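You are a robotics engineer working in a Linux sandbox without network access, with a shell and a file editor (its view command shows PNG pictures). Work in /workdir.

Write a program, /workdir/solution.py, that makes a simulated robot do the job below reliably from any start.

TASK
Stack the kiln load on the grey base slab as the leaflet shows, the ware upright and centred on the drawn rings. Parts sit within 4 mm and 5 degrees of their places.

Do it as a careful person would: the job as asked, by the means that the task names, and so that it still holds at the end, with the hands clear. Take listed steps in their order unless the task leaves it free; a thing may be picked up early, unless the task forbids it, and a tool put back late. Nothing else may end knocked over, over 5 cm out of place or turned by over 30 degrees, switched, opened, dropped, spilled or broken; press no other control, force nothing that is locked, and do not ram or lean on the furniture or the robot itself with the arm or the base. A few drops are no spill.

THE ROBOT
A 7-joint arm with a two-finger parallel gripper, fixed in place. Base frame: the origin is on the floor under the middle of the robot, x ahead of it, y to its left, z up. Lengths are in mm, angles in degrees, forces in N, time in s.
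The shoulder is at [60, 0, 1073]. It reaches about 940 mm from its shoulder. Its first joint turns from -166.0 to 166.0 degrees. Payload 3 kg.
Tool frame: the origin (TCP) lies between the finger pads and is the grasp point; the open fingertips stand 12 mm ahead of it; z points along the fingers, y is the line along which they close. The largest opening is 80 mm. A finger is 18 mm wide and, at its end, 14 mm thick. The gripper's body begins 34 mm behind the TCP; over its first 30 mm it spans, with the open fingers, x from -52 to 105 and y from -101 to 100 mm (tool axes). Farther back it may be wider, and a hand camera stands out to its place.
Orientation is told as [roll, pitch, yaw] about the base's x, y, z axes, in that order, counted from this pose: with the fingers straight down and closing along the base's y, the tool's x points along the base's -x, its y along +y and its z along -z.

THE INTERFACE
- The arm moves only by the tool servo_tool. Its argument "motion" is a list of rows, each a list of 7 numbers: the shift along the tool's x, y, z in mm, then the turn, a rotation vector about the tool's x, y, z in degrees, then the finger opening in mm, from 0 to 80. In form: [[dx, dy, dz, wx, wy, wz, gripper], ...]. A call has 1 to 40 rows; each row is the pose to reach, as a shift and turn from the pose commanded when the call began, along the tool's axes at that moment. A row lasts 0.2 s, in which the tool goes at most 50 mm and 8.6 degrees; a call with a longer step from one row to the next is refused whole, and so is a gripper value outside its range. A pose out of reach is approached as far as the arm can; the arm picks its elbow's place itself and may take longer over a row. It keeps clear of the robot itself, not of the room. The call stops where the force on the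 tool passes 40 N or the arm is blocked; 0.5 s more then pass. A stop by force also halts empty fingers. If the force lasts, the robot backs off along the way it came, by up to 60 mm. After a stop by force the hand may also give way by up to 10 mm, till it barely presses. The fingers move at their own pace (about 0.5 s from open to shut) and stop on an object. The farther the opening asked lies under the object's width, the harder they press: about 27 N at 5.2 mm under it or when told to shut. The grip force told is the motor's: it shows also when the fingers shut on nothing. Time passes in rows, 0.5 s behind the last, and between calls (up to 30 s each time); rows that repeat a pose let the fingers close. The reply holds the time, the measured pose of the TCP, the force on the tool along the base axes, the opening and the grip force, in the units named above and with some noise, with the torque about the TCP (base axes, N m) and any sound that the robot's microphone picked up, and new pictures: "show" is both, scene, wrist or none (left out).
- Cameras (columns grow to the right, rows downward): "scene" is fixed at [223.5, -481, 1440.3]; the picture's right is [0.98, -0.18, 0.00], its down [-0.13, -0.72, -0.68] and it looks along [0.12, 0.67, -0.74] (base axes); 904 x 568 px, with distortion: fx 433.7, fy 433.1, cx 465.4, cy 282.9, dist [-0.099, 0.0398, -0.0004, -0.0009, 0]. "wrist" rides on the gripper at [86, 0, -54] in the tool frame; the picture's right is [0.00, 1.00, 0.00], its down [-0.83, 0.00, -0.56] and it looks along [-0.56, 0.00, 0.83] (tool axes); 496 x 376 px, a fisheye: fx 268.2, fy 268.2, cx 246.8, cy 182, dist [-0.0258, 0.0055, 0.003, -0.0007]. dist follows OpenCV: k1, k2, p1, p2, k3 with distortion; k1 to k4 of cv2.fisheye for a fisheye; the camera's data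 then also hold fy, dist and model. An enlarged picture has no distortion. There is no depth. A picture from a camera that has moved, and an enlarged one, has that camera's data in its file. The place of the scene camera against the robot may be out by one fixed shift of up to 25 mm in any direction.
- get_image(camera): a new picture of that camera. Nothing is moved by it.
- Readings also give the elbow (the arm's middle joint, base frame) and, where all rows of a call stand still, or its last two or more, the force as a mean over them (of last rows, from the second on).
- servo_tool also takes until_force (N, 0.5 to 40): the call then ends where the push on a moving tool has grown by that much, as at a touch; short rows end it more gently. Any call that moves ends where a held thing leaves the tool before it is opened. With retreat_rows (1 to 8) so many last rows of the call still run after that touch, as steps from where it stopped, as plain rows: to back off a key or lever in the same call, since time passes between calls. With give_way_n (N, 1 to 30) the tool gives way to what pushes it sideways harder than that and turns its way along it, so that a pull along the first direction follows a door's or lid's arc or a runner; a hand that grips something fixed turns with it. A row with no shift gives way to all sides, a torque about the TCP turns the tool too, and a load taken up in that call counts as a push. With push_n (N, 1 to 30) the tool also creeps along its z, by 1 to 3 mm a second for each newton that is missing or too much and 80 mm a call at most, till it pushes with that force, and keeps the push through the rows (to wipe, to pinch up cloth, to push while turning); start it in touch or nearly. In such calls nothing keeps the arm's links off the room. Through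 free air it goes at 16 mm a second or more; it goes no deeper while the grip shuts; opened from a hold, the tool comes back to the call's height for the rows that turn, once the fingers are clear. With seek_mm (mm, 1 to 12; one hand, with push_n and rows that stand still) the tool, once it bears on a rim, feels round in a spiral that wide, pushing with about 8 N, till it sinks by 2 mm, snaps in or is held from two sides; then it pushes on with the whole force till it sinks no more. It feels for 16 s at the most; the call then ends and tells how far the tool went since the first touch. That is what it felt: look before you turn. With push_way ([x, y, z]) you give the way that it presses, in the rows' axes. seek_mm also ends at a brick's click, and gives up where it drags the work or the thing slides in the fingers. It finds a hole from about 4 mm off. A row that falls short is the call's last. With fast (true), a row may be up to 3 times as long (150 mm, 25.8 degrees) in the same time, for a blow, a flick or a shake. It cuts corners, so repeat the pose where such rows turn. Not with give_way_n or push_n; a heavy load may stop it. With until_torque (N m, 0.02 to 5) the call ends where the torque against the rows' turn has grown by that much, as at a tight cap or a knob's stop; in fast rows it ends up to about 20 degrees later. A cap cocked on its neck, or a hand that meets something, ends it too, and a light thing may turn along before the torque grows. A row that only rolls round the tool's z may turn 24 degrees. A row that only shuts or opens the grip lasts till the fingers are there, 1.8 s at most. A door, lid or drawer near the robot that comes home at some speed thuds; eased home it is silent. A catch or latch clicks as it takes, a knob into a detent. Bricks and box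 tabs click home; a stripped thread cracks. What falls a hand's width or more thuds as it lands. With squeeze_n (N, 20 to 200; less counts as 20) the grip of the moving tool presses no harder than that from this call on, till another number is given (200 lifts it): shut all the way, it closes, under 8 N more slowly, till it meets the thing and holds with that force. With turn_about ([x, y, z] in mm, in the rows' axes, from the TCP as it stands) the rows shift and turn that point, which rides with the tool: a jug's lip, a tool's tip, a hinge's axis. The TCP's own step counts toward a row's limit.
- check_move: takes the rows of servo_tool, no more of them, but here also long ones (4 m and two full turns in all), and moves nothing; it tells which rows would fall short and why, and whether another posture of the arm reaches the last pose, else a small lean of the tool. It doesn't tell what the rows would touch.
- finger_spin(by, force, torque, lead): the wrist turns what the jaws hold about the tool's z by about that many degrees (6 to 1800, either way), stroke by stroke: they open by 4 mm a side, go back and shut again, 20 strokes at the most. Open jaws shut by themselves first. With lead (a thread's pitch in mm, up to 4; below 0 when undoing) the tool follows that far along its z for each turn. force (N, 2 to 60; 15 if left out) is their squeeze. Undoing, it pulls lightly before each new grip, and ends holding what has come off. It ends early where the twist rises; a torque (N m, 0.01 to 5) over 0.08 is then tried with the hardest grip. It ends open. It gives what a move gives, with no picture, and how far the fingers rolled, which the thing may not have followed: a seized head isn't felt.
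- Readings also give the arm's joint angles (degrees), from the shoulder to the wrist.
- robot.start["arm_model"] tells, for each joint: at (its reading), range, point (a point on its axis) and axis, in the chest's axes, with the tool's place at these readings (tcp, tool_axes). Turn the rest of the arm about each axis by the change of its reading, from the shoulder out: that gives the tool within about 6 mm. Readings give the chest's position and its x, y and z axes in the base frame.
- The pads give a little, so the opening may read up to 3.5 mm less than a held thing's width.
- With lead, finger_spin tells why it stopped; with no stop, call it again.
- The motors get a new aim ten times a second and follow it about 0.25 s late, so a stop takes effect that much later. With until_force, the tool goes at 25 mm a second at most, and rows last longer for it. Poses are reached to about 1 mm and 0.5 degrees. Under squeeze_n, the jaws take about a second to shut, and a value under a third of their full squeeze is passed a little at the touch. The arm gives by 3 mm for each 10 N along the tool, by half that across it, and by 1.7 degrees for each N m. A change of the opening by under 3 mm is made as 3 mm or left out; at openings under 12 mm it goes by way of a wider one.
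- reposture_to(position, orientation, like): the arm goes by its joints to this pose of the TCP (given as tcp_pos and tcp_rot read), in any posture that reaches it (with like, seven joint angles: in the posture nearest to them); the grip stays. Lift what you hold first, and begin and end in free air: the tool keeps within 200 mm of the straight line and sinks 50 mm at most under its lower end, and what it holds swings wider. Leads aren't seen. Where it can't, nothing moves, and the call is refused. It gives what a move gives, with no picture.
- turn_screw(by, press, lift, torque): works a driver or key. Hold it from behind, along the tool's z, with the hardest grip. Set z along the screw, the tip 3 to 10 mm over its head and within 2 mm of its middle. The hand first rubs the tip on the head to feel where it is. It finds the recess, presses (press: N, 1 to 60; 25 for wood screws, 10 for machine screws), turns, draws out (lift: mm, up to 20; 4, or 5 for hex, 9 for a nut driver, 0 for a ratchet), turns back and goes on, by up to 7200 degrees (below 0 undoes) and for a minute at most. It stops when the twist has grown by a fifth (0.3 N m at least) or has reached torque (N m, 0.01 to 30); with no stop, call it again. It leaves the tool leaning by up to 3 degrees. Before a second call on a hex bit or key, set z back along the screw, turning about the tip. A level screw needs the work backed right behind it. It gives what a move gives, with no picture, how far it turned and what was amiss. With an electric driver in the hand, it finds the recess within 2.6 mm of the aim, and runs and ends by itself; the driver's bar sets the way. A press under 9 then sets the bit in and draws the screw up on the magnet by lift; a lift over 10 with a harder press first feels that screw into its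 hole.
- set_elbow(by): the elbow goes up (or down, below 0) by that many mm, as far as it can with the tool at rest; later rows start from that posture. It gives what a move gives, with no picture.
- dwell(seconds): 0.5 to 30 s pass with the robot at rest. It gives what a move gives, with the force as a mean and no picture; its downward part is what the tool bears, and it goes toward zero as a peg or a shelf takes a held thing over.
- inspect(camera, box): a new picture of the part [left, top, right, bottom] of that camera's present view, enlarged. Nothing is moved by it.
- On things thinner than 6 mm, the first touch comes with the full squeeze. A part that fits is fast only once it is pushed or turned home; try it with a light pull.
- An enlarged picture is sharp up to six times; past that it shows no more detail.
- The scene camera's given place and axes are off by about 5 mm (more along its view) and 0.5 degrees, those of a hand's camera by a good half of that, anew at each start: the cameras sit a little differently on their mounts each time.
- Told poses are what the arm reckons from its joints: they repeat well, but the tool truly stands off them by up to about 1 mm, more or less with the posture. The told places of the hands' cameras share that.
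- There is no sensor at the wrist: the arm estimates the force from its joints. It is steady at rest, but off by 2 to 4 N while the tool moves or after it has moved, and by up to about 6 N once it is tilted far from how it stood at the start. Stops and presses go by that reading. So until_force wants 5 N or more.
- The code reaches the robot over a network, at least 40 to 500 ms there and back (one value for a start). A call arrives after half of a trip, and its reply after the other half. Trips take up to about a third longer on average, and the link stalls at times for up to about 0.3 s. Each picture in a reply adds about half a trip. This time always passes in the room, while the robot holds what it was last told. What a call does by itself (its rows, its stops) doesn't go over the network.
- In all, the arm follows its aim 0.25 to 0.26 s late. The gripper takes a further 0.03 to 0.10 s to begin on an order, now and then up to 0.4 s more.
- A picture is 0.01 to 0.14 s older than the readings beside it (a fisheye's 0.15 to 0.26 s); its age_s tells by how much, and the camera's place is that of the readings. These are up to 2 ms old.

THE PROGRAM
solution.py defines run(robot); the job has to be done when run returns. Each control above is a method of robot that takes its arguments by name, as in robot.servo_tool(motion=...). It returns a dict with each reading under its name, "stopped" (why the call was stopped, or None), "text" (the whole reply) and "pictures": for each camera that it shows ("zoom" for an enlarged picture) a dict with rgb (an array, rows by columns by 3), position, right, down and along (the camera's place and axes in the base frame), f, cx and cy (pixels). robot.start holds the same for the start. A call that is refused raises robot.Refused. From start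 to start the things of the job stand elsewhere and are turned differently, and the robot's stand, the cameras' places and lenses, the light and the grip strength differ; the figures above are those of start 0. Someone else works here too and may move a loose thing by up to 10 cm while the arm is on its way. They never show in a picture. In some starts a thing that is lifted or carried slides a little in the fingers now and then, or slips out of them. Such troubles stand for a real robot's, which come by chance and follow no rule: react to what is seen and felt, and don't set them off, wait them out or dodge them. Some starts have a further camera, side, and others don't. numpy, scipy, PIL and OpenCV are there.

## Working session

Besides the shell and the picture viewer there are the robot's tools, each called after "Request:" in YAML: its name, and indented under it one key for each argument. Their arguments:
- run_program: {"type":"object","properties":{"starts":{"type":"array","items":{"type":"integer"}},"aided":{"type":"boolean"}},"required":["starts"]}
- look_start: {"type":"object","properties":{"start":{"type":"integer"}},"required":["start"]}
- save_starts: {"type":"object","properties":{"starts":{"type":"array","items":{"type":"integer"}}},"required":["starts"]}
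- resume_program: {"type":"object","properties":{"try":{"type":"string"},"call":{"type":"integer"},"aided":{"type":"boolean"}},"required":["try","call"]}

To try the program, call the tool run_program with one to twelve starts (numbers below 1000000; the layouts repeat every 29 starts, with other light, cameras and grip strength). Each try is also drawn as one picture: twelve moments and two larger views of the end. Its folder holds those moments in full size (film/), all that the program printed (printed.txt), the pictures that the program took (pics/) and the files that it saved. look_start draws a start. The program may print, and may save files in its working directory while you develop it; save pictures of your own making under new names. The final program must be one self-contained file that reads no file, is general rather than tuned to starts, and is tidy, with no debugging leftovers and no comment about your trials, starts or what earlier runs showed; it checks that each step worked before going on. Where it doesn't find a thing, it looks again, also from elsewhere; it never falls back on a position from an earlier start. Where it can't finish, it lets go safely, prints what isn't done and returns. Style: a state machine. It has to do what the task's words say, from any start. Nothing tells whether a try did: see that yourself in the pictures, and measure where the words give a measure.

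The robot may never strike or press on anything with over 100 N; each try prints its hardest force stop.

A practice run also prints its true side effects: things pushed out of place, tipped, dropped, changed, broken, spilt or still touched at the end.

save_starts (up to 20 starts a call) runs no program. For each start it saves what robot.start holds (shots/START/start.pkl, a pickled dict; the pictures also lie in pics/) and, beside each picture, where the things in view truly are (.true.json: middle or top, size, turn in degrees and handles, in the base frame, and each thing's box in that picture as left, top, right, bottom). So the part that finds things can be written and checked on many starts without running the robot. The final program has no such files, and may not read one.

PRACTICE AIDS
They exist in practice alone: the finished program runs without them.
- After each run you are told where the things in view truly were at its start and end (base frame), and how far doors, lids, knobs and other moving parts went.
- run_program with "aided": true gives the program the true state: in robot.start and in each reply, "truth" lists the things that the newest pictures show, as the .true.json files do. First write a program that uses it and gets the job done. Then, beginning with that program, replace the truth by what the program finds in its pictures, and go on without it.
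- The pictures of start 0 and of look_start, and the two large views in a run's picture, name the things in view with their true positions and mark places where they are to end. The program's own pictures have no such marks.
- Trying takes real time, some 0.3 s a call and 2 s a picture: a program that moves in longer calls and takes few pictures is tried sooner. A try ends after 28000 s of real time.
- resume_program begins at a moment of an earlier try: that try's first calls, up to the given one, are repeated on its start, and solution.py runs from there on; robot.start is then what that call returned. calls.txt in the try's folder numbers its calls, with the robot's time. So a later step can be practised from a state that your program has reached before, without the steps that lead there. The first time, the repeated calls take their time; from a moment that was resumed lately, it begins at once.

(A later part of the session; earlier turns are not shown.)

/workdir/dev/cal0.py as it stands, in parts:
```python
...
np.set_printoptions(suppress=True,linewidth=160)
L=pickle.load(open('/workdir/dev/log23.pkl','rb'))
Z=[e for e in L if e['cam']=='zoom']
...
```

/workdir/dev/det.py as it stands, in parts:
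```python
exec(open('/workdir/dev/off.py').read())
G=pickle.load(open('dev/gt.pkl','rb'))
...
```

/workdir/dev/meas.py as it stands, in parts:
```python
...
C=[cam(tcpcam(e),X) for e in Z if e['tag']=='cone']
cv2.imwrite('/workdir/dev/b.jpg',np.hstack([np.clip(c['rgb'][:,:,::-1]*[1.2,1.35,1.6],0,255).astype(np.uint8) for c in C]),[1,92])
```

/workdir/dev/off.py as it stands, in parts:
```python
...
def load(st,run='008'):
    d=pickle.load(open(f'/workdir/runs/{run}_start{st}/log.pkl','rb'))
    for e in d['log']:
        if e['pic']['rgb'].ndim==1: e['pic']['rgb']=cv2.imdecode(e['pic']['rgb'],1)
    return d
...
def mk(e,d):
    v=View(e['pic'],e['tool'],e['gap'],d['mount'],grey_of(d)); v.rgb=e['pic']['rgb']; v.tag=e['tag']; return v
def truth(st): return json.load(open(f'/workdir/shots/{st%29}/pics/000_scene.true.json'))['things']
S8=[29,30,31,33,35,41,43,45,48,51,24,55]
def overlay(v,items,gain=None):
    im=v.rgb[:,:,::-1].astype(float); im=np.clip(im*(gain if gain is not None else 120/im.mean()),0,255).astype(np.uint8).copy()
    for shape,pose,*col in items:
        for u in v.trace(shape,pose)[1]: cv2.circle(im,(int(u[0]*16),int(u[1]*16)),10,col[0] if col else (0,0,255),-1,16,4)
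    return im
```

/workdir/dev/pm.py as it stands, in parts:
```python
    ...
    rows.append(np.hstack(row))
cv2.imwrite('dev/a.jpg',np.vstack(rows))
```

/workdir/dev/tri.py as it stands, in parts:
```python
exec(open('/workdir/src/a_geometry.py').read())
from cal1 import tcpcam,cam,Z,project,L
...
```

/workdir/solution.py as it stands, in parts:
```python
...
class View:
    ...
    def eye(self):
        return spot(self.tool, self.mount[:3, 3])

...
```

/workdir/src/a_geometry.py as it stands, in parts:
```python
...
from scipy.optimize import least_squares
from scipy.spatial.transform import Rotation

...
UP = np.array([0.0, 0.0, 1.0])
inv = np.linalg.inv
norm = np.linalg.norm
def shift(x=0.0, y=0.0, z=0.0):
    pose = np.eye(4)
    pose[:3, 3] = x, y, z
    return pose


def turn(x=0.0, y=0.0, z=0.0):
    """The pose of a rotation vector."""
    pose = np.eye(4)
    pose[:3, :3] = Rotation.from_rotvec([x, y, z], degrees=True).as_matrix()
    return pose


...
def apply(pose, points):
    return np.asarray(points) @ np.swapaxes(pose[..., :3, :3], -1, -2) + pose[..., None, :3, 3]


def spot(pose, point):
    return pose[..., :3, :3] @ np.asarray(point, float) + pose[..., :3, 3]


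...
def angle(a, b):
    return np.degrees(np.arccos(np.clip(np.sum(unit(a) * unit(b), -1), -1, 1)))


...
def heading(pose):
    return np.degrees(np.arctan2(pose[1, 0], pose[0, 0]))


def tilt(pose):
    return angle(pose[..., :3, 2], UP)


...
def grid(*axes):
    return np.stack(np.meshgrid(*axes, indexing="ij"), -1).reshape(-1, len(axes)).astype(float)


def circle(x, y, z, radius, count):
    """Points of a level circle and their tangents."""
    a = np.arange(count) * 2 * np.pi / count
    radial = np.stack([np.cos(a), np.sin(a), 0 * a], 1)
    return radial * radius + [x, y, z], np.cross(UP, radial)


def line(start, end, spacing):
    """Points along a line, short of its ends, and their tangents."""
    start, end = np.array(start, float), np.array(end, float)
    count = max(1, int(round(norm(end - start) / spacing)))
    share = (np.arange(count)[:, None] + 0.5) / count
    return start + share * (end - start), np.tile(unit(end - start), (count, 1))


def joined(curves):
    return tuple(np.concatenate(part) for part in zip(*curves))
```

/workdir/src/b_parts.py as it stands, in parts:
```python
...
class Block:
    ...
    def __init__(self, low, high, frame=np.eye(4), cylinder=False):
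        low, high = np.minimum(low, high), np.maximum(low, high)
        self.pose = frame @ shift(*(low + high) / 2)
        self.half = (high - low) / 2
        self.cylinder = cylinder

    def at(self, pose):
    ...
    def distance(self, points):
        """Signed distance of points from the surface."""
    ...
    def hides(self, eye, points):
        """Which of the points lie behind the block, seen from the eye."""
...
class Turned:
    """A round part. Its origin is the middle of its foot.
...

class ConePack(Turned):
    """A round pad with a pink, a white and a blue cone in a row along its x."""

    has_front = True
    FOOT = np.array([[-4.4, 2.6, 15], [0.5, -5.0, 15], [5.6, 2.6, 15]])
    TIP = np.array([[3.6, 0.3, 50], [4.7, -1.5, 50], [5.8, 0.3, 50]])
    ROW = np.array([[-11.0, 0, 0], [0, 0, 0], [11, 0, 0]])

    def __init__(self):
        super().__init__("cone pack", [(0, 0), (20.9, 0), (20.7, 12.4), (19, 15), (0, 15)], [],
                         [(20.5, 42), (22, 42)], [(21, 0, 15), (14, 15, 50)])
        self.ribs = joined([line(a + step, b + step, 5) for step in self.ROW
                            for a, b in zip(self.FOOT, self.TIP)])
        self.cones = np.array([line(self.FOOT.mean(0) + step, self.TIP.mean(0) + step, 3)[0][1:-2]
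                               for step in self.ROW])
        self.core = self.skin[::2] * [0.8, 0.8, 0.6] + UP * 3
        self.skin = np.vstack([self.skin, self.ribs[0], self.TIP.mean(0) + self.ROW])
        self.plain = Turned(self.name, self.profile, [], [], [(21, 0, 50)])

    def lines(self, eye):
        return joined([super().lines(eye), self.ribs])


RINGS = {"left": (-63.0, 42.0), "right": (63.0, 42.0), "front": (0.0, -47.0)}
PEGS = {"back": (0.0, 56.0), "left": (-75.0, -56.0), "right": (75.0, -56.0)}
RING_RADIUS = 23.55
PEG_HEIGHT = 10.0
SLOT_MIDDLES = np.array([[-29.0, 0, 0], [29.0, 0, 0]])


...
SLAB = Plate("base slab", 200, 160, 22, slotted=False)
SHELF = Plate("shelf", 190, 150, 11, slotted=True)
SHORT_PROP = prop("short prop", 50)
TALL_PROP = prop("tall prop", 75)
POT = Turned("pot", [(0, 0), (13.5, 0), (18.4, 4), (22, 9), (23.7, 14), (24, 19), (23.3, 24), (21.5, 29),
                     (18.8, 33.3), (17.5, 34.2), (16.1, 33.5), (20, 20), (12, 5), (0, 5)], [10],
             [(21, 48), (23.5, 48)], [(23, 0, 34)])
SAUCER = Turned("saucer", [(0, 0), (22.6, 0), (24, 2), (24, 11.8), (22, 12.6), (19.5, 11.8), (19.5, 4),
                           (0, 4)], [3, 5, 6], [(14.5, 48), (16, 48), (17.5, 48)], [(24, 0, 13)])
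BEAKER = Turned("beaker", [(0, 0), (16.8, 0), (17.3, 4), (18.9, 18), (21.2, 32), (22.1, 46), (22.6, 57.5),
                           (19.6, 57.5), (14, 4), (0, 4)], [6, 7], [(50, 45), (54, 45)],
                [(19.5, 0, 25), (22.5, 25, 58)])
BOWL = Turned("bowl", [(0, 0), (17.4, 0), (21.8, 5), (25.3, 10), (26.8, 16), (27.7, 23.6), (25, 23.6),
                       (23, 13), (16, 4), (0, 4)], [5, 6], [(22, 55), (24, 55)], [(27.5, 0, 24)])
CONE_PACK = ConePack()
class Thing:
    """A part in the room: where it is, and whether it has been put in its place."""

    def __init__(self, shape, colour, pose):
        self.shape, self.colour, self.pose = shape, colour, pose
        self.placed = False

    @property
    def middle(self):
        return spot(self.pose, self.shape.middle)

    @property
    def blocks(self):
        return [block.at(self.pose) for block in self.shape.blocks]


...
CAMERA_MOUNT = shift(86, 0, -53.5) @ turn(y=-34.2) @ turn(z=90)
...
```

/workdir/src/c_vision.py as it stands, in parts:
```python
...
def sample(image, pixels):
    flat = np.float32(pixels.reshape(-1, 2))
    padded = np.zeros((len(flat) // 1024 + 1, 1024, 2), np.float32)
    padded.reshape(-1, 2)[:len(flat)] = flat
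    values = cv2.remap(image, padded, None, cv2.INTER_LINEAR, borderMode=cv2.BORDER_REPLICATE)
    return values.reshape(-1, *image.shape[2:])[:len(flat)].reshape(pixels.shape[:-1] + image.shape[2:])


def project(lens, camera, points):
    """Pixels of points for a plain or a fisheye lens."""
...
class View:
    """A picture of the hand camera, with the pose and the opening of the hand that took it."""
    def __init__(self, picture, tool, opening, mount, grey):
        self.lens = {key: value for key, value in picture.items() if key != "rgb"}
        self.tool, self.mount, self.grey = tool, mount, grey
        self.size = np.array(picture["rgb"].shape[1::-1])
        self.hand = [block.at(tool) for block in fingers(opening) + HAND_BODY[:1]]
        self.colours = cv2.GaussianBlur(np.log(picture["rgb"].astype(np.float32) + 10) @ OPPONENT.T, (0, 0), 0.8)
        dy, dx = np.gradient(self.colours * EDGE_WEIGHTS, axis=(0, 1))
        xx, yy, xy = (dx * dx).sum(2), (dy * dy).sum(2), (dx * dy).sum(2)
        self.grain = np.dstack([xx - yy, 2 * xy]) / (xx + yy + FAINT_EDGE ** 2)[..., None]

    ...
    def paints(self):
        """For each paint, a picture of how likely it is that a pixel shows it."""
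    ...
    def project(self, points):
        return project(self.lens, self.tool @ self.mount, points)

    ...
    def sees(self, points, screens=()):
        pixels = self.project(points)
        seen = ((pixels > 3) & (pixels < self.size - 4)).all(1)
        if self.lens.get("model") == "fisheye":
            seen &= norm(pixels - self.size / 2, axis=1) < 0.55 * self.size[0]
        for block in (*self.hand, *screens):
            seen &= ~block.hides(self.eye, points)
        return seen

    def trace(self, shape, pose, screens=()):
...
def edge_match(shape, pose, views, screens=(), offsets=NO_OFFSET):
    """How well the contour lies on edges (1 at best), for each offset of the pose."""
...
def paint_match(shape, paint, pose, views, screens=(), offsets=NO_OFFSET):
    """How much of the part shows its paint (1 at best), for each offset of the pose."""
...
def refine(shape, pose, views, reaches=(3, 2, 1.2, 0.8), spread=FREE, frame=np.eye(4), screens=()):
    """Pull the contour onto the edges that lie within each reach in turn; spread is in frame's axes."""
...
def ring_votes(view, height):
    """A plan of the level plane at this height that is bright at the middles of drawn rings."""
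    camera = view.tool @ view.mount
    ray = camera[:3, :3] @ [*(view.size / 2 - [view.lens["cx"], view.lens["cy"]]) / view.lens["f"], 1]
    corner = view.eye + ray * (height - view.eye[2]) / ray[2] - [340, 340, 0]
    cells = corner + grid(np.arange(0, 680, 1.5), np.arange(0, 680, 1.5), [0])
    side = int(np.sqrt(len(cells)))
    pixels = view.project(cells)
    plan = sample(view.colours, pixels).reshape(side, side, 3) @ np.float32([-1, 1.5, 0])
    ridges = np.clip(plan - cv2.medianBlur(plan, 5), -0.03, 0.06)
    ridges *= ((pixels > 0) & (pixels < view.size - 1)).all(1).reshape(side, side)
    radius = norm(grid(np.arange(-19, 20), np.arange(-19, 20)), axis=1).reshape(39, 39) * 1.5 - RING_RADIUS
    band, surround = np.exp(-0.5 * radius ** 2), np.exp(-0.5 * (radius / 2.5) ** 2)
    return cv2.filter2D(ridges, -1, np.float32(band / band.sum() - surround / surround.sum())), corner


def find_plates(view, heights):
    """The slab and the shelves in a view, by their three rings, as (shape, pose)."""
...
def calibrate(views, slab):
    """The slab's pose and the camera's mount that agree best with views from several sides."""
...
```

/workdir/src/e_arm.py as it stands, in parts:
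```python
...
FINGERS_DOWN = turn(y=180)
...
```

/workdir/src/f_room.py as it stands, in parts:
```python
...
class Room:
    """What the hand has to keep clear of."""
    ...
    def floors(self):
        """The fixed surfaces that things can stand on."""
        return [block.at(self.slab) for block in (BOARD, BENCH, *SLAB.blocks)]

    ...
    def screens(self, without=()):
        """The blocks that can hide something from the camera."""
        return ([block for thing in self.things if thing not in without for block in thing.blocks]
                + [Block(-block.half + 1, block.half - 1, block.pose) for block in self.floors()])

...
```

```bash
cd /workdir && cat > dev/cone.py <<'EOF'
exec(open('/workdir/dev/off.py').read())
L=pickle.load(open('dev/log23.pkl','rb'))
def pv(e,mount):
    T=np.eye(4); T[:3,3],T[:3,:3]=e['pose']; v=View(e['pic'],T,80,mount,0); v.rgb=e['pic']['rgb']; return v
vs=[pv(e,CAMERA_MOUNT) for e in L if e['tag']=='slab' and e['cam']=='zoom']
slab=[p for s,p in find_plates(vs[0],[764]) if s is SLAB][0]
slab,mount=calibrate(vs,slab); print(slab[:3,3])
t=[t for t in truth(23) if t['name']=='cone pack'][0]
vs=[pv(e,mount) for e in L if e['tag']=='cone']
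p=shift(*t['centre'])@turn(z=t['yaw'])@shift(z=-25); p=refine(CONE_PACK,p,vs); print(t,p[:3,3],heading(p),tilt(p),edge_match(CONE_PACK,p,vs))
top=np.hstack([overlay(v,[]) for v in vs]); bot=np.hstack([overlay(v,[(CONE_PACK,p)]) for v in vs])
d=load(29); e=[e for e in d['log'] if e['tag']=='survey']
cv2.imwrite('dev/a.jpg',np.vstack([top,bot]))
cv2.imwrite('dev/b.jpg',np.hstack([e[0]['pic']['rgb'][:,:,::-1],e[1]['pic']['rgb'][:376,:,::-1]]))
EOF
python3 dev/cone.py
```

```text
[669.80856501 180.3874053  764.64210179]
{'name': 'cone pack', 'centre': [556.0, -44.0, 767.0], 'size': [42.0, 42.0, 50.0], 'yaw': 10.0, 'tilt': 0, 'foot_top_z': [742.0, 792.0], 'box': [672, 259, 699, 294]} [555.76595226 -43.83133096 742.90951449] 10.094416336214518 0.712596478323601 [0.59739111]
```

View /workdir/dev/a.jpg

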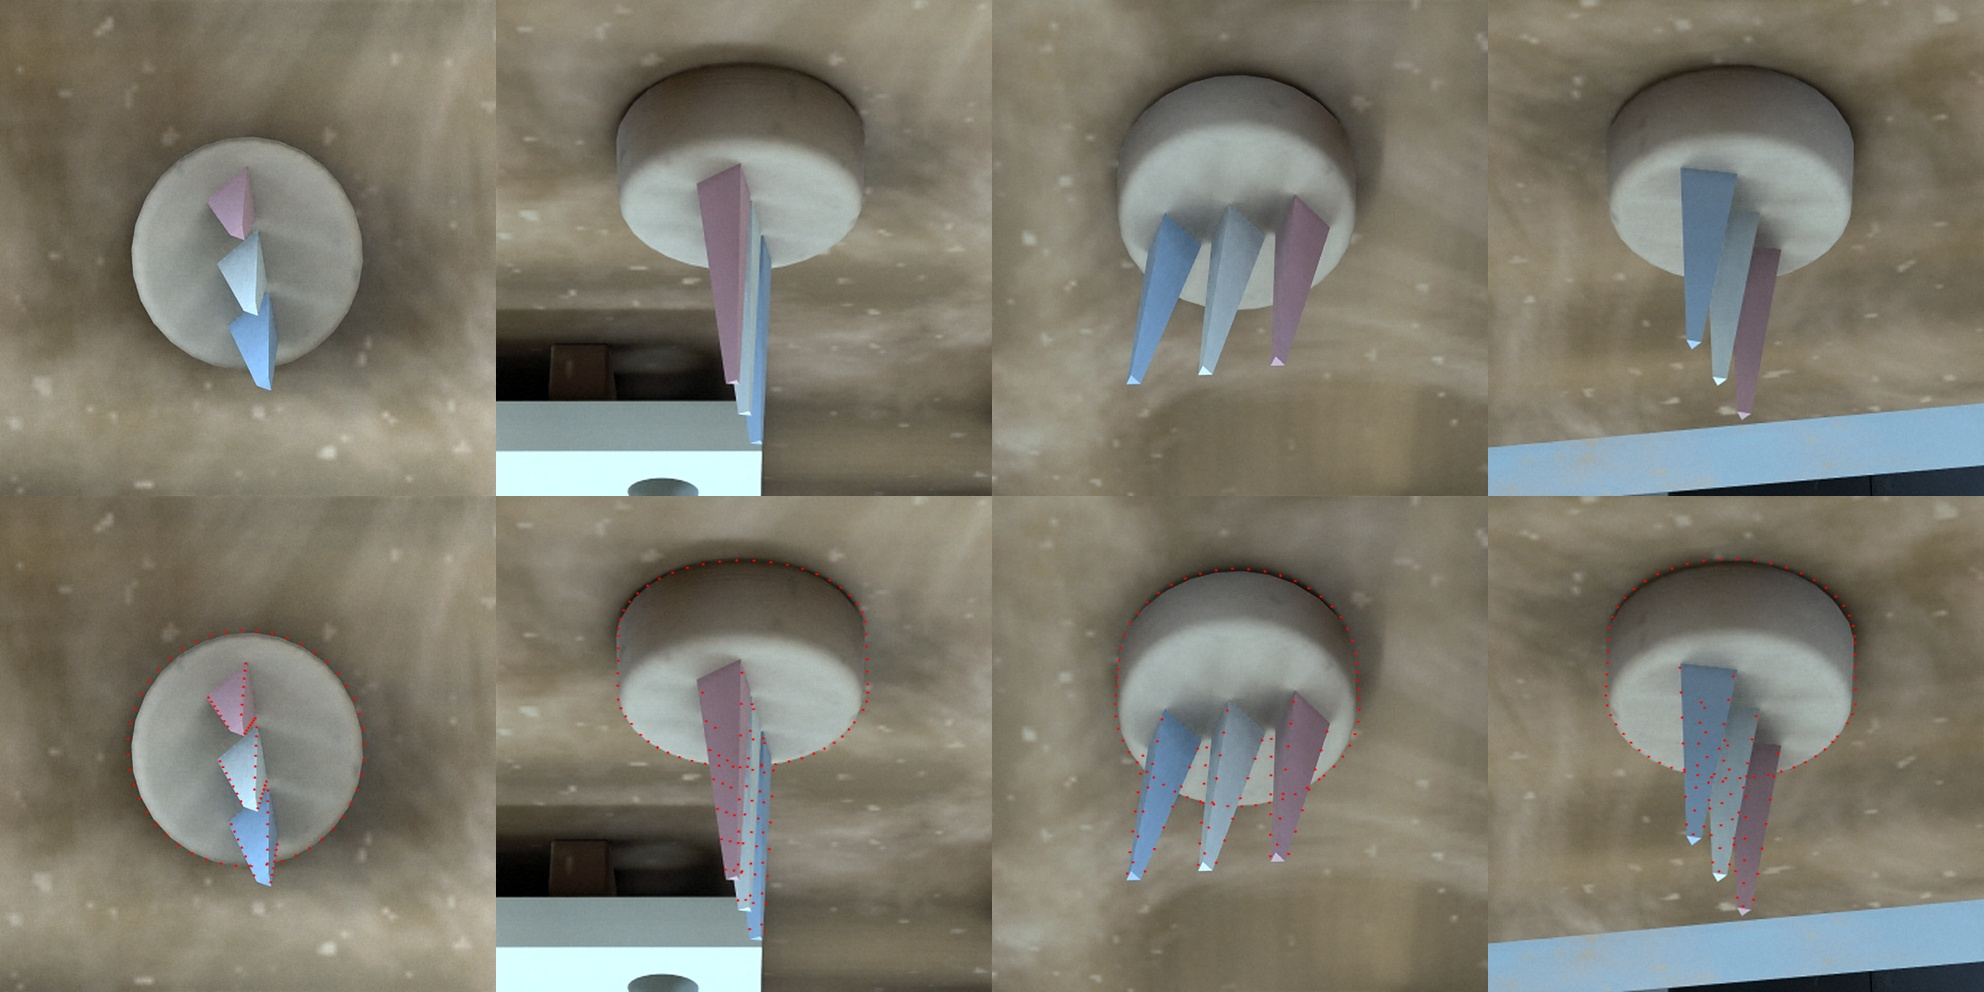

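View /workdir/dev/b.jpg

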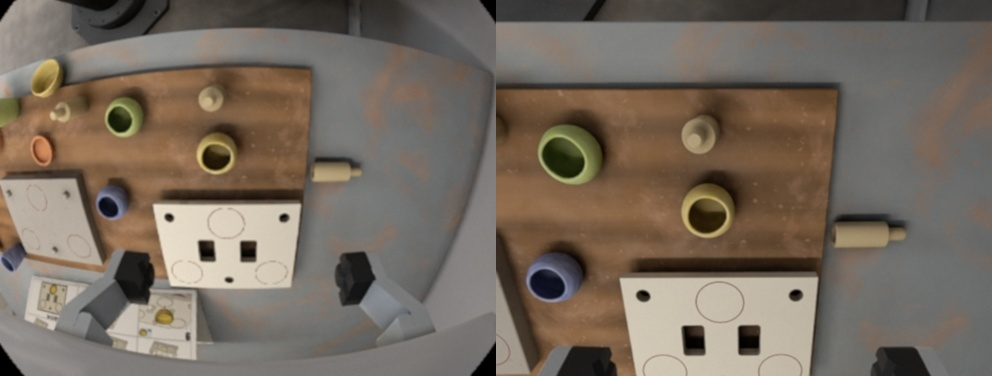

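```bash
cd /workdir && cat > dev/col2.py <<'EOF'
exec(open('/workdir/dev/off.py').read())
SH={'short kiln prop':SHORT_PROP,'tall kiln prop':TALL_PROP,'unfired pinch pot':POT,'drip saucer':SAUCER,'unfired beaker':BEAKER,'cone pack':CONE_PACK}
for st in range(29):
    S=pickle.load(open(f'shots/{st}/start.pkl','rb')); pic=S['pictures']['wrist']
    T=shift(*S['tcp_pos']); T[:3,:3]=Rotation.from_euler('xyz',S['tcp_rot'],degrees=True).as_matrix(); T=T@FINGERS_DOWN
    v=View(pic,T,80,CAMERA_MOUNT,0)
    tr=truth(st); sh=[t for t in tr if 'shelf' in t['name']]
    slab=shift(*np.mean([t['centre'] for t in sh],0)[:2],764)@turn(z=sh[0]['yaw'])@shift(y=-30)
    def med(P):
        P=P[v.sees(P)]
        return np.median(sample(v.colours,v.project(P)),0) if len(P)>5 else np.full(3,np.nan)
    g=med(apply(slab,grid(np.arange(-80,81,10),np.arange(-60,61,10),[0])))
    w=med(apply(slab,grid(np.arange(-400,401,10),np.arange(-200,-100,10),[-22])))
    def obj(n): 
        return np.nanmedian([med(np.array(t['centre'])+grid([-5,0,5],[-5,0,5],[-15 if 'cone' in n else 0]))-g for t in tr if n in t['name']],0)[1:].round(2)
    print(st,g.round(2),(w-g).round(2),'prop',obj('prop'),'saucer',obj('saucer'),'cone',obj('cone'))
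EOF
python3 -W ignore dev/col2.py
```

```text
0 [5.   0.03 0.08] [-0.46  0.22  0.35] prop [0.08 0.24] saucer [0.38 0.5 ] cone [0.08 0.07]
1 [4.75 0.07 0.14] [-0.41  0.22  0.36] prop [0.08 0.21] saucer [0.39 0.5 ] cone [-0.01 -0.07]
2 [4.9  0.08 0.13] [-0.37  0.22  0.35] prop [0.07 0.21] saucer [0.4  0.52] cone [0.12 0.13]
3 [5.2  0.04 0.07] [-0.3   0.18  0.32] prop [0.06 0.18] saucer [0.3  0.45] cone [0.13 0.12]
4 [4.85 0.03 0.08] [-0.28  0.21  0.33] prop [0.09 0.27] saucer [0.34 0.5 ] cone [0.12 0.12]
5 [5.03 0.05 0.09] [-0.4   0.22  0.36] prop [0.05 0.15] saucer [0.36 0.51] cone [0.1  0.15]
6 [5.35 0.07 0.16] [-0.44  0.18  0.36] prop [0.08 0.27] saucer [0.34 0.51] cone [0.1  0.15]
7 [4.97 0.02 0.06] [-0.32  0.21  0.34] prop [0.09 0.28] saucer [0.33 0.44] cone [0.11 0.16]
8 [5.01 0.05 0.08] [-0.4   0.22  0.35] prop [0.09 0.26] saucer [0.35 0.49] cone [0.05 0.04]
9 [4.91 0.07 0.08] [-0.44  0.21  0.34] prop [0.09 0.26] saucer [0.39 0.5 ] cone [0.14 0.15]
10 [5.01 0.07 0.1 ] [-0.39  0.22  0.36] prop [0.09 0.26] saucer [0.34 0.5 ] cone [0.17 0.15]
11 [5.24 0.04 0.09] [-0.34  0.19  0.31] prop [0.09 0.26] saucer [0.31 0.46] cone [0.17 0.14]
12 [5.1  0.05 0.11] [-0.35  0.18  0.33] prop [0.1  0.28] saucer [0.31 0.44] cone [0.08 0.09]
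13 [4.93 0.06 0.14] [-0.33  0.22  0.36] prop [0.08 0.23] saucer [0.34 0.5 ] cone [0.11 0.16]
14 [4.98 0.08 0.13] [-0.48  0.22  0.36] prop [0.13 0.33] saucer [0.35 0.49] cone [0.14 0.18]
15 [5.19 0.01 0.05] [-0.43  0.21  0.35] prop [0.1  0.27] saucer [0.33 0.47] cone [0.12 0.17]
16 [5.   0.06 0.07] [-0.23  0.21  0.34] prop [0.09 0.28] saucer [nan nan] cone [0.12 0.17]
17 [ 5.   -0.02 -0.03] [-0.41  0.21  0.33] prop [0.07 0.22] saucer [0.39 0.48] cone [0.14 0.16]
18 [5.06 0.07 0.11] [-0.28  0.21  0.35] prop [0.08 0.25] saucer [0.34 0.49] cone [0.17 0.14]
19 [4.99 0.08 0.15] [-0.41  0.22  0.37] prop [0.09 0.27] saucer [0.37 0.5 ] cone [0.13 0.18]
20 [4.78 0.09 0.12] [-0.25  0.21  0.34] prop [0.07 0.27] saucer [nan nan] cone [nan nan]
21 [5.04 0.04 0.1 ] [-0.44  0.21  0.33] prop [0.12 0.3 ] saucer [0.35 0.5 ] cone [0.13 0.19]
22 [4.85 0.05 0.04] [-0.42  0.21  0.35] prop [0.08 0.26] saucer [0.37 0.49] cone [nan nan]
23 [ 4.98 -0.16 -0.16] [-0.43  0.21  0.34] prop [0.08 0.24] saucer [0.39 0.51] cone [0.17 0.16]
24 [4.98 0.01 0.05] [-0.5   0.21  0.34] prop [0.11 0.31] saucer [0.36 0.43] cone [0.12 0.12]
25 [nan nan nan] [nan nan nan] prop [nan nan] saucer [nan nan] cone [nan nan]
26 [5.02 0.1  0.16] [-0.41  0.2   0.34] prop [0.1  0.27] saucer [0.31 0.47] cone [0.05 0.06]
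27 [5.21 0.05 0.09] [-0.4   0.19  0.32] prop [0.08 0.26] saucer [0.32 0.47] cone [0.11 0.12]
28 [5.12 0.06 0.09] [-0.4   0.21  0.35] prop [0.11 0.28] saucer [0.33 0.49] cone [0.11 0.16]
```

```bash
cd /workdir && python3 - <<'EOF'
s=open('src/b_parts.py').read()
old=s[s.index('class ConePack'):s.index('RINGS = {')]
s=s.replace(old,'''class ConePack(Turned):
    """A round pad with a pink, a white and a blue cone in a row along its x."""

    has_front = True
    FOOT = np.array([[-4.4, 2.6, 15], [0.5, -5.0, 15], [5.6, 2.6, 15]])
    TIP = np.array([[3.6, 0.3, 50], [4.7, -1.5, 50], [5.8, 0.3, 50]])
    ROW = np.array([[-11.0, 0, 0], [0, 0, 0], [11, 0, 0]])

    def __init__(self):
        profile = [(0, 0), (20.8, 0), (20.6, 12.4), (19, 15), (0, 15)]
        super().__init__("cone pack", profile, [], [(20.5, 42), (22, 42)], [(21, 0, 15), (14, 15, 50)])
        self.plain = Turned(self.name, profile, [], [], [(21, 0, 50)])
        self.ribs = joined([line(a + step, b + step, 5) for step in self.ROW for a, b in zip(self.FOOT, self.TIP)])
        self.cones = line(self.FOOT.mean(0), self.TIP.mean(0), 3)[0][1:-2] + self.ROW[:, None]
        self.faces = np.array([ConvexHull(np.vstack([self.FOOT, self.TIP]) + step).equations for step in self.ROW])
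        self.core = np.vstack([circle(0, 0, z, 16, 14)[0] for z in (4, 11)])
        self.skin = np.vstack([self.skin, self.ribs[0], self.TIP.mean(0) + self.ROW])

    def lines(self, eye):
        points, tangents = joined([super().lines(eye), self.ribs])
        heights = self.faces[..., :3] @ points.T + self.faces[..., 3:] + 0.2
        slopes = self.faces[..., :3] @ (eye - points).T + 1e-9
        enter = np.where(slopes < 0, -heights / slopes, 0).max(1)
        leave = np.where(slopes > 0, -heights / slopes, 1).min(1)
        free = (enter > leave).all(0)
        return points[free], tangents[free]


''')
s=s.replace('''        self.half = (high - low) / 2
''','''        self.half = (high - low) / 2
        self.radius = norm(self.half)
''')
open('src/b_parts.py','w').write(s)
s=open('src/a_geometry.py').read()
s=s.replace('from scipy.spatial.transform','from scipy.spatial import ConvexHull\nfrom scipy.spatial.transform')
open('src/a_geometry.py','w').write(s)
s=open('src/c_vision.py').read()
s=s.replace('''        for block in (*self.hand, *screens):
            seen &= ~block.hides(self.eye, points)
        return seen
''','''        if seen.any():
            blocks, middle = (*self.hand, *screens), points.mean(0)
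            ray, places = middle - self.eye, np.array([block.pose[:3, 3] for block in blocks]) - self.eye
            aside = norm(places - np.clip(places @ ray / (ray @ ray), 0, 1)[:, None] * ray, axis=1)
            for block, gap in zip(blocks, aside - norm(points - middle, axis=1).max()):
                if gap < block.radius:
                    seen &= ~block.hides(self.eye, points)
        return seen
''')
s=s.replace('''        self.tool, self.mount, self.grey = tool, mount, grey
''','''        self.tool, self.grey = tool, grey
        self.camera = tool @ mount
        self.eye = self.camera[:3, 3]
''').replace('''    @property
    def eye(self):
        return spot(self.tool, self.mount[:3, 3])

''','').replace("project(self.lens, self.tool @ self.mount, points)","project(self.lens, self.camera, points)")
s=s.replace('''    camera = view.tool @ view.mount
    ray = camera[:3, :3]''','''    ray = view.camera[:3, :3]''')
open('src/c_vision.py','w').write(s)
EOF
cat > src/d_finding.py <<'EOF'


# ---------------------------------------------------------------- finding loose parts

# Upright, leaning over an edge, lying and upside down.
ATTITUDES = [turn(z=toward) @ turn(y=lean) for lean, count in ((0, 1), (20, 8), (40, 8), (90, 24), (180, 1))
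             for toward in np.arange(count) * 360 / count]
TILE = 24
CERTAIN, LIKELY = 1.62, 1.3


def floor_height(floors, points):
    """The height of the highest floor under each point."""
    heights = np.full(points.shape[:-1], min(floor.pose[2, 3] + floor.half[2] for floor in floors))
    for floor in floors:
        local = np.abs((points[..., :2] - floor.pose[:2, 3]) @ floor.pose[:2, :2])
        over = (local[..., 0] < floor.half[0]) & (local[..., 1] < floor.half[1])
        heights = np.where(over, np.maximum(heights, floor.pose[2, 3] + floor.half[2]), heights)
    return heights


def cone_contrast(poses, views, screens):
    """For poses of the cone pack, how clearly the pink cone is redder than the blue one; 1 at best."""
    contrasts = [np.zeros(len(poses))]
    for view in views:
        if view.sees(apply(poses[0], CONE_PACK.cones[1]), screens).all():
            pink, blue = (sample(view.colours, view.project(apply(poses, cone))).mean(1) for cone in CONE_PACK.cones[::2])
            contrasts.append(np.clip((pink - blue) @ [0, 2.5, 1.5], -1, 1))
    return np.sum(contrasts, 0) / max(len(contrasts) - 1, 1)


def match(shape, paint, pose, views, screens=()):
    """How well contour and paint agree with the pictures; 2 at best."""
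    painted = paint_match(shape, paint, pose, views, screens)[0]
    if shape is CONE_PACK:
        painted = 0.5 * painted + 0.6 * cone_contrast(pose[None], views, screens)[0]
    return edge_match(shape, pose, views, screens)[0] + painted


def face_front(pose, views, screens=()):
    """The cone pack's pose, turned about its axis so that the cones stand as pictured."""
    poses = pose @ np.array([turn(z=a) for a in range(0, 360, 6)])
    contrast = cone_contrast(poses, views, screens)
    likeliest = np.argsort(-contrast)[:12]
    return poses[max(likeliest, key=lambda k: contrast[k] / 3 + edge_match(CONE_PACK, poses[k], views, screens)[0])]


def painted_tiles(views, paints, cells, screens):
    """For each paint, the middles of the tiles in which the views agree that it shows."""
    seen = np.array([view.sees(cells, screens) for view in views])
    pixels = [view.project(cells) for view in views]
    for paint in paints:
        shown = np.array([sample(cv2.blur(view.paints[paint], (7, 7)), each) for view, each in zip(views, pixels)])
        hits = cells[(shown * seen).sum(0) > 0.65 * np.maximum(seen.sum(0), 1)]
        yield paint, np.unique(np.round(hits[:, :2] / TILE), axis=0) * TILE


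def best_in_tile(shape, paint, tile, attitude, views, floors):
    """The score and the pose of the part's likeliest resting place within a tile."""
    pose = shift(*tile) @ attitude @ shift(*-(shape.middle if tilt(attitude) > 60 else UP * 8))
    hull = apply(pose, shape.skin[::2])
    for step in (8, 2):
        offsets = grid(*[np.arange(-TILE / 2, TILE / 2 + 1, step)] * 2, [0])
        offsets[:, 2] = (floor_height(floors, hull + offsets[:, None]) - hull[:, 2]).max(1)
        base, offsets = shift(*offsets.mean(0)) @ pose, offsets - offsets.mean(0)
        scores = paint_match(shape, paint, base, views, (), offsets)
        if scores.max() < 0.6:
            return 0, pose
    scores += edge_match(shape.plain, base, views, (), offsets)
    return scores.max(), shift(*offsets[scores.argmax()]) @ base


def doubt(shape, pose, floors):
    """How unlikely a pose is: parts mostly stand upright, and they neither float nor sink in."""
    hull = apply(pose, shape.skin)
    return tilt(pose) / 900 + max(abs((hull[:, 2] - floor_height(floors, hull)).min()) - 3, 0) / 30


def find_loose(views, wanted, cells, floors, screens, attitudes, bar):
    """The things of the wanted (shape, paint) kinds that rest near the cells and match above the bar."""
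    guesses = []
    cells = cells * [1, 1, 0] + UP * (floor_height(floors, cells) + 9)[:, None]
    for paint, tiles in painted_tiles(views, {paint for _, paint in wanted}, cells, screens):
        for tile in tiles:
            ground = np.array([*tile, floor_height(floors, tile)])
            watching = [view for view in views if view.sees(ground + UP * [[0], [30]]).any()]
            for shape, attitude in itertools.product({kind for kind, colour in wanted if colour == paint}, attitudes):
                score, pose = best_in_tile(shape, paint, tile, attitude, watching, floors)
                if score > 1:
                    guesses.append((score - tilt(pose) / 900, shape, paint, pose))
    tried, fits = [], []
    for _, shape, paint, pose in sorted(guesses, key=lambda guess: -guess[0]):
        middle = spot(pose, shape.middle)
        if sum(kind is shape and norm(other - middle) < 30 for kind, other in tried) < 2 + len(attitudes) // 10:
            tried.append((shape, middle))
            pose = refine(shape.plain, pose, views, (5, 3, 2, 1.2), screens=screens)
            if shape is CONE_PACK:
                pose = face_front(pose, views, screens)
            pose = refine(shape, pose, views, (2, 1.2, 0.8), screens=screens)
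            fits.append((match(shape, paint, pose, views, screens) - doubt(shape, pose, floors),
                         Thing(shape, paint, pose)))
    found, wanted = [], list(wanted)
    for score, thing in sorted(fits, key=lambda fit: -fit[0]):
        thing.score = score
        core = apply(thing.pose, thing.shape.core)
        apart = all(block.distance(core).min() > -1 for other in found for block in other.blocks)
        if score > bar and apart and (thing.shape, thing.colour) in wanted:
            wanted.remove((thing.shape, thing.colour))
            found.append(thing)
    return found
EOF
cat > dev/det.py <<'EOF'
exec(open('/workdir/dev/off.py').read())
G=pickle.load(open('dev/gt.pkl','rb'))
W=[(SHORT_PROP,'buff')]*3+[(TALL_PROP,'buff')]*3+[(POT,c) for c in ('blue','green','yellow')]+[(SAUCER,'terracotta')]*2+[(BEAKER,'blue'),(BEAKER,'green'),(CONE_PACK,'clay'),(BOWL,'yellow')]
for st in map(int,sys.argv[1:]):
    d=load(st); views=[mk(e,d) for e in d['log'] if e['tag']=='survey' and e['pic'].get('model')!='fisheye']
    room=Room(d['slab']); room.things=[Thing(SHELF,'grey',p) for n,p,s in G[st] if n=='shelf']
    t=time.time(); floors=room.floors()+[t.blocks[0] for t in room.things]
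    cells=apply(d['slab'],grid(np.arange(-560,421,6),np.arange(-270,131,6),[0]))
    wanted=list(W); o=[]
    for att,bar in ((ATTITUDES[:1],CERTAIN),(ATTITUDES,1.0)):
      F=find_loose(views,wanted,cells,floors,room.screens(),att,bar); room.things+=F
      for f in F:
        wanted.remove((f.shape,f.colour))
        m=[(norm(spot(p,f.shape.middle)-f.middle),angle(p[:3,2],f.pose[:3,2]),angle(p[:3,0],f.pose[:3,0])) for n,p,s in G[st] if n==f.shape.name]
        e=min(m) if m else (0,0,0)
        o.append(f"{f.shape.name[:5]}{f.colour[0]} {f.score:.2f}"+(f" t{tilt(f.pose):.0f}" if tilt(f.pose)>5 else '')+(f" !{e[0]:.0f}/{e[1]:.0f} {spot(inv(d['slab']),f.middle).round()}" if e[0]>2 or e[1]>5 else '')+(f" yaw{e[2]:.0f}" if f.shape is CONE_PACK else ''))
      o.append(f'|{time.time()-t:.0f}s|')
    print(st,len(wanted),'; '.join(o),flush=True)
EOF
export OMP_NUM_THREADS=1 OPENBLAS_NUM_THREADS=1; (python3 dev/det.py 29 30 31 33 35 41 > /tmp/a.txt 2>&1 & python3 dev/det.py 43 45 48 51 24 55 > /tmp/b.txt 2>&1; wait); cat /tmp/a.txt /tmp/b.txt
```

```text
29 0 potb 1.97; potg 1.96; beakeg 1.95; saucet 1.91; poty 1.90; beakeb 1.89; saucet 1.89; tall b 1.82; tall b 1.77; tall b 1.76; shortb 1.76; shortb 1.72; cone c 1.72 yaw1; bowly 1.67 t8; |5s|; shortb 1.71 t92; |12s|
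30 0 beakeg 1.97; potb 1.96; potg 1.93; saucet 1.90; beakeb 1.89; bowly 1.87; shortb 1.87; tall b 1.84; tall b 1.83; tall b 1.83; shortb 1.83; poty 1.82; shortb 1.79; saucet 1.75 !2/37 [ 110. -215.  -16.]; |7s|; cone c 1.81 t28 yaw0; |11s|
31 0 potb 1.97; potg 1.96; beakeb 1.92; bowly 1.91; beakeg 1.90; saucet 1.90; saucet 1.88; shortb 1.82; tall b 1.82; shortb 1.78; tall b 1.75; tall b 1.75; poty 1.72; shortb 1.70; |6s|; cone c 1.69 t34 yaw0; |10s|
33 0 beakeb 1.97; beakeg 1.97; potg 1.95; bowly 1.93; saucet 1.92; tall b 1.84; shortb 1.80; shortb 1.80; poty 1.79; tall b 1.78; tall b 1.76; potb 1.76 t23 !1/10 [-363. -228.  -12.]; shortb 1.76; saucet 1.70 !1/28 [  15. -220.  -20.]; |6s|; cone c 1.76 t28 yaw1; |12s|
35 0 potb 1.97; potg 1.96; beakeg 1.96; poty 1.93; bowly 1.90; beakeb 1.85; saucet 1.82; tall b 1.81; tall b 1.80; tall b 1.76; shortb 1.76; saucet 1.75 t6 !3/32 [ -23. -218.  -16.]; shortb 1.73; cone c 1.63 yaw0; |6s|; shortb 1.70 t91; |10s|
41 0 potb 1.95; beakeg 1.93; bowly 1.93; saucet 1.91; saucet 1.89; beakeb 1.88; poty 1.86; shortb 1.81; tall b 1.80; tall b 1.80; shortb 1.77; shortb 1.77; tall b 1.76; |7s|; potg 1.63 t45; cone c 1.54 yaw4; |18s|
43 0 potb 1.97; potg 1.96; beakeg 1.95; saucet 1.93; bowly 1.93; poty 1.92; beakeb 1.89; cone c 1.82 yaw0; tall b 1.81; tall b 1.80; shortb 1.78; saucet 1.77 t8 !3/31 [ 251. -216.  -16.]; shortb 1.77; shortb 1.71; |5s|; tall b 1.72; |8s|
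45 0 potb 1.96; beakeg 1.95; potg 1.95; bowly 1.94; saucet 1.92; beakeb 1.92; tall b 1.87; tall b 1.83; saucet 1.83 t13 !3/11 [  16. -221.  -16.]; tall b 1.79; poty 1.79; shortb 1.77; shortb 1.75; cone c 1.69 yaw0; |6s|; shortb 1.78 t91; |12s|
48 0 beakeg 1.91; saucet 1.89; shortb 1.84; tall b 1.80; poty 1.79; tall b 1.79; tall b 1.77; shortb 1.73; saucet 1.72 !1/26 [  25. -217.  -19.]; shortb 1.72; beakeb 1.71; cone c 1.66 yaw0; potg 1.64 t14 !1/25 [ 121. -226.  -12.]; potb 1.63 t13 !1/20 [ -53. -227.  -11.]; |6s|; bowly 1.70 t39; |10s|
51 0 beakeb 1.96; potb 1.93; potg 1.92; saucet 1.89; saucet 1.89; beakeg 1.88; tall b 1.80; shortb 1.80; poty 1.79; tall b 1.76; shortb 1.74; tall b 1.72; |6s|; cone c 1.81 t29 yaw0; shortb 1.79 t89; bowly 1.77 t31; |17s|
24 0 potg 1.96; potb 1.95; saucet 1.90; beakeg 1.90; bowly 1.89; poty 1.89; tall b 1.80; shortb 1.80; tall b 1.79; shortb 1.79; tall b 1.78; shortb 1.77; saucet 1.77 !2/26 [  70. -219.  -22.]; cone c 1.74 yaw0; |7s|; beakeb 1.81; |10s|
55 0 beakeb 1.96; potg 1.95; beakeg 1.92; saucet 1.90; bowly 1.89; saucet 1.86; shortb 1.83; tall b 1.81; shortb 1.77; tall b 1.75; shortb 1.73; poty 1.73; tall b 1.67; |7s|; potb 1.79 t33; cone c 1.66 t34 yaw0; |17s|
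```

```bash
cd /workdir && python3 - <<'EOF'
s=open('src/d_finding.py').read()
s=s.replace('''# Upright, leaning over an edge, lying and upside down.
ATTITUDES = [turn(z=toward) @ turn(y=lean) for lean, count in ((0, 1), (20, 8), (40, 8), (90, 24), (180, 1))
             for toward in np.arange(count) * 360 / count]
''','''UPRIGHT = [np.eye(4)]
LEANING = [turn(z=toward) @ turn(y=lean) for lean in (22, 42) for toward in range(0, 360, 45)]
FALLEN = [turn(z=toward) @ turn(y=90) for toward in range(0, 360, 15)] + [turn(y=180)]
''')
s=s.replace('''def find_loose(views, wanted, cells, floors, screens, attitudes, bar):
    """The things of the wanted (shape, paint) kinds that rest near the cells and match above the bar."""
''','''def find_loose(views, wanted, cells, floors, screens, thorough):
    """The things of the wanted (shape, paint) kinds near the cells; if thorough, fallen and faint ones too."""
''')
s=s.replace('''            for shape, attitude in itertools''','''            at_edge = np.ptp(floor_height(floors, circle(*ground, TILE, 8)[0])) > 0
            attitudes = UPRIGHT + LEANING * bool(thorough or at_edge) + FALLEN * thorough
            for shape, attitude in itertools''')
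s=s.replace("< 2 + len(attitudes) // 10:","< 5:").replace("score > bar and","score > (LIKELY if thorough else CERTAIN) and")
open('src/d_finding.py','w').write(s)
s=open('dev/det.py').read()
s=s.replace("for att,bar in ((ATTITUDES[:1],CERTAIN),(ATTITUDES,1.0)):","for th in (False,True):").replace("room.screens(),att,bar)","room.screens(),th)")
s=s.replace("        o.append(f\"{f.shape","        if e[0]>2 or e[1]>4 or f.score<1.65 or th: o.append(f\"{f.shape")
open('dev/det.py','w').write(s)
EOF
export OMP_NUM_THREADS=1 OPENBLAS_NUM_THREADS=1; (python3 dev/det.py 29 30 31 33 35 41 > /tmp/a.txt 2>&1 & python3 dev/det.py 43 45 48 51 24 55 > /tmp/b.txt 2>&1; wait); cat /tmp/a.txt /tmp/b.txt; python3 -m cProfile -s tottime dev/det.py 33 | head -25
```

```text
29 0 |13s|; shortb 1.71 t92; |20s|
30 0 |14s|; |14s|
31 0 |15s|; |16s|
33 0 |15s|; |16s|
35 0 cone c 1.63 yaw0; |16s|; shortb 1.70 t91; |20s|
41 0 potg 1.63 t45; |18s|; cone c 1.54 yaw4; |24s|
43 0 saucet 1.82 t21 !4/11 [ 251. -217.  -15.]; |14s|; tall b 1.72; |18s|
45 0 |20s|; shortb 1.78 t91; |26s|
48 0 |20s|; |20s|
51 0 |15s|; shortb 1.79 t89; |20s|
24 0 |17s|; beakeb 1.81; |20s|
55 0 |20s|; |20s|
33 0 |19s|; |19s|
         5525926 function calls (5505902 primitive calls) in 20.543 seconds

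   Ordered by: internal time

   ncalls  tottime  percall  cumtime  percall filename:lineno(function)
    30006    2.048    0.000    2.082    0.000 c_vision.py:24(project)
     5260    1.973    0.000    7.595    0.001 b_parts.py:103(contour)
     5260    1.629    0.000    5.036    0.001 b_parts.py:85(lines)
   172158    1.554    0.000    1.554    0.000 {method 'reduce' of 'numpy.ufunc' objects}
     2186    1.152    0.001    1.193    0.001 d_finding.py:12(floor_height)
   159253    0.752    0.000    1.421    0.000 _linalg.py:2623(norm)
     9413    0.620    0.000    0.620    0.000 {remap}
    37114    0.604    0.000    2.096    0.000 a_geometry.py:85(line)
    16561    0.567    0.000    1.759    0.000 b_parts.py:30(hides)
     3325    0.552    0.000    0.992    0.000 c_vision.py:92(nearest_edges)
      749    0.476    0.001    5.488    0.007 c_vision.py:117(edge_match)
    10093    0.468    0.000    3.123    0.000 c_vision.py:68(sees)
    21821    0.357    0.000    0.693    0.000 _linalg.py:557(inv)
        5    0.331    0.066    0.539    0.108 c_vision.py:51(paints)
    37114    0.283    0.000    0.510    0.000 _shape_base_impl.py:1211(tile)
      190    0.283    0.001    8.608    0.045 c_vision.py:138(refine)
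     1219    0.259    0.000    7.793    0.006 d_finding.py:58(best_in_tile)
     1908    0.253    0.000    2.069    0.001 c_vision.py:128(paint_match)
    51112    0.247    0.000    0.792    0.000 a_geometry.py:44(unit)
```

```bash
cd /workdir && cat > dev/board.py <<'EOF'
exec(open('/workdir/dev/off.py').read())
for st in S8:
    d=load(st); views=[mk(e,d) for e in d['log'] if e['tag']=='survey' and e['pic'].get('model')!='fisheye']
    slab=d['slab']; o=[]
    for name,base,dirn,zs in (('front',grid(np.arange(-380,381,10),[-220],[-22]),[0,1,0],0),('back',grid(np.arange(-200,201,10),[110],[-22]),[0,1,0],0),('left',grid([-420],np.arange(-200,-60,5),[-22]),[1,0,0],0),('right',grid([420],np.arange(-200,-60,5),[-22]),[1,0,0],0),('benchfront',grid(np.arange(-380,381,10),[-275],[-34]),[0,1,0],0),('benchright',grid([430],np.arange(-260,100,10),[-34]),[1,0,0],0)):
        ts=np.arange(-30,30,.5); prof=[]
        for v in views:
            k=v.sees(apply(slab,base))
            if k.sum()<5: continue
            P=apply(slab,base[k][:,None]+ts[:,None]*np.array(dirn))
            c=sample(v.colours,v.project(P)); prof.append(c)
        c=np.median(np.vstack(prof),0); g=np.abs(np.gradient(c[:,0 if 'bench' in name else 2]))
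        o.append(f"{name} {base[0]@dirn+ts[g.argmax()]:.1f}")
    print(st,round(slab[2,3],1),o)
EOF
python3 dev/board.py
```

```text
Traceback (most recent call last):
  File "/workdir/dev/board.py", line 12, in <module>
    c=np.median(np.vstack(prof),0); g=np.abs(np.gradient(c[:,0 if 'bench' in name else 2]))
                ~~~~~~~~~^^^^^^
ValueError: need at least one array to concatenate
```

```bash
cd /workdir && sed -i 's/        c=np.median(np.vstack(prof),0)/        if not prof: continue\n        c=np.median(np.vstack(prof),0)/' dev/board.py && python3 dev/board.py
```

```text
29 765.7 ['front -210.5', 'back 118.5', 'left -419.5', 'right 419.0', 'benchright 419.0']
30 763.4 ['front -210.0', 'back 118.5', 'left -420.0', 'right 419.5', 'benchfront -259.0', 'benchright 419.5']
31 763.7 ['front -209.5', 'back 117.0', 'left -419.5', 'right 419.5', 'benchright 420.0']
33 763.8 ['front -211.5', 'back 119.0', 'left -419.5', 'right 419.5', 'benchright 420.0']
35 763.2 ['front -211.0', 'back 117.0', 'left -419.5', 'right 420.0', 'benchright 419.5']
41 766.4 ['front -210.5', 'back 118.0', 'left -419.5', 'right 420.0', 'benchright 420.5']
43 765.1 ['front -210.5', 'back 118.0', 'left -419.0', 'right 419.5', 'benchright 420.0']
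45 762.5 ['front -210.5', 'back 117.5', 'left -420.5', 'right 419.5', 'benchright 420.0']
48 763.6 ['front -211.5', 'back 117.5', 'left -419.0', 'right 420.0', 'benchright 420.0']
51 763.9 ['front -210.5', 'back 119.0', 'left -419.0', 'right 419.5', 'benchright 419.0']
24 763.8 ['front -210.0', 'back 100.5', 'left -419.0', 'right 420.0', 'benchright 420.5']
55 764.6 ['front -210.5', 'back 117.5', 'left -419.0', 'right 419.5', 'benchright 420.5']
```

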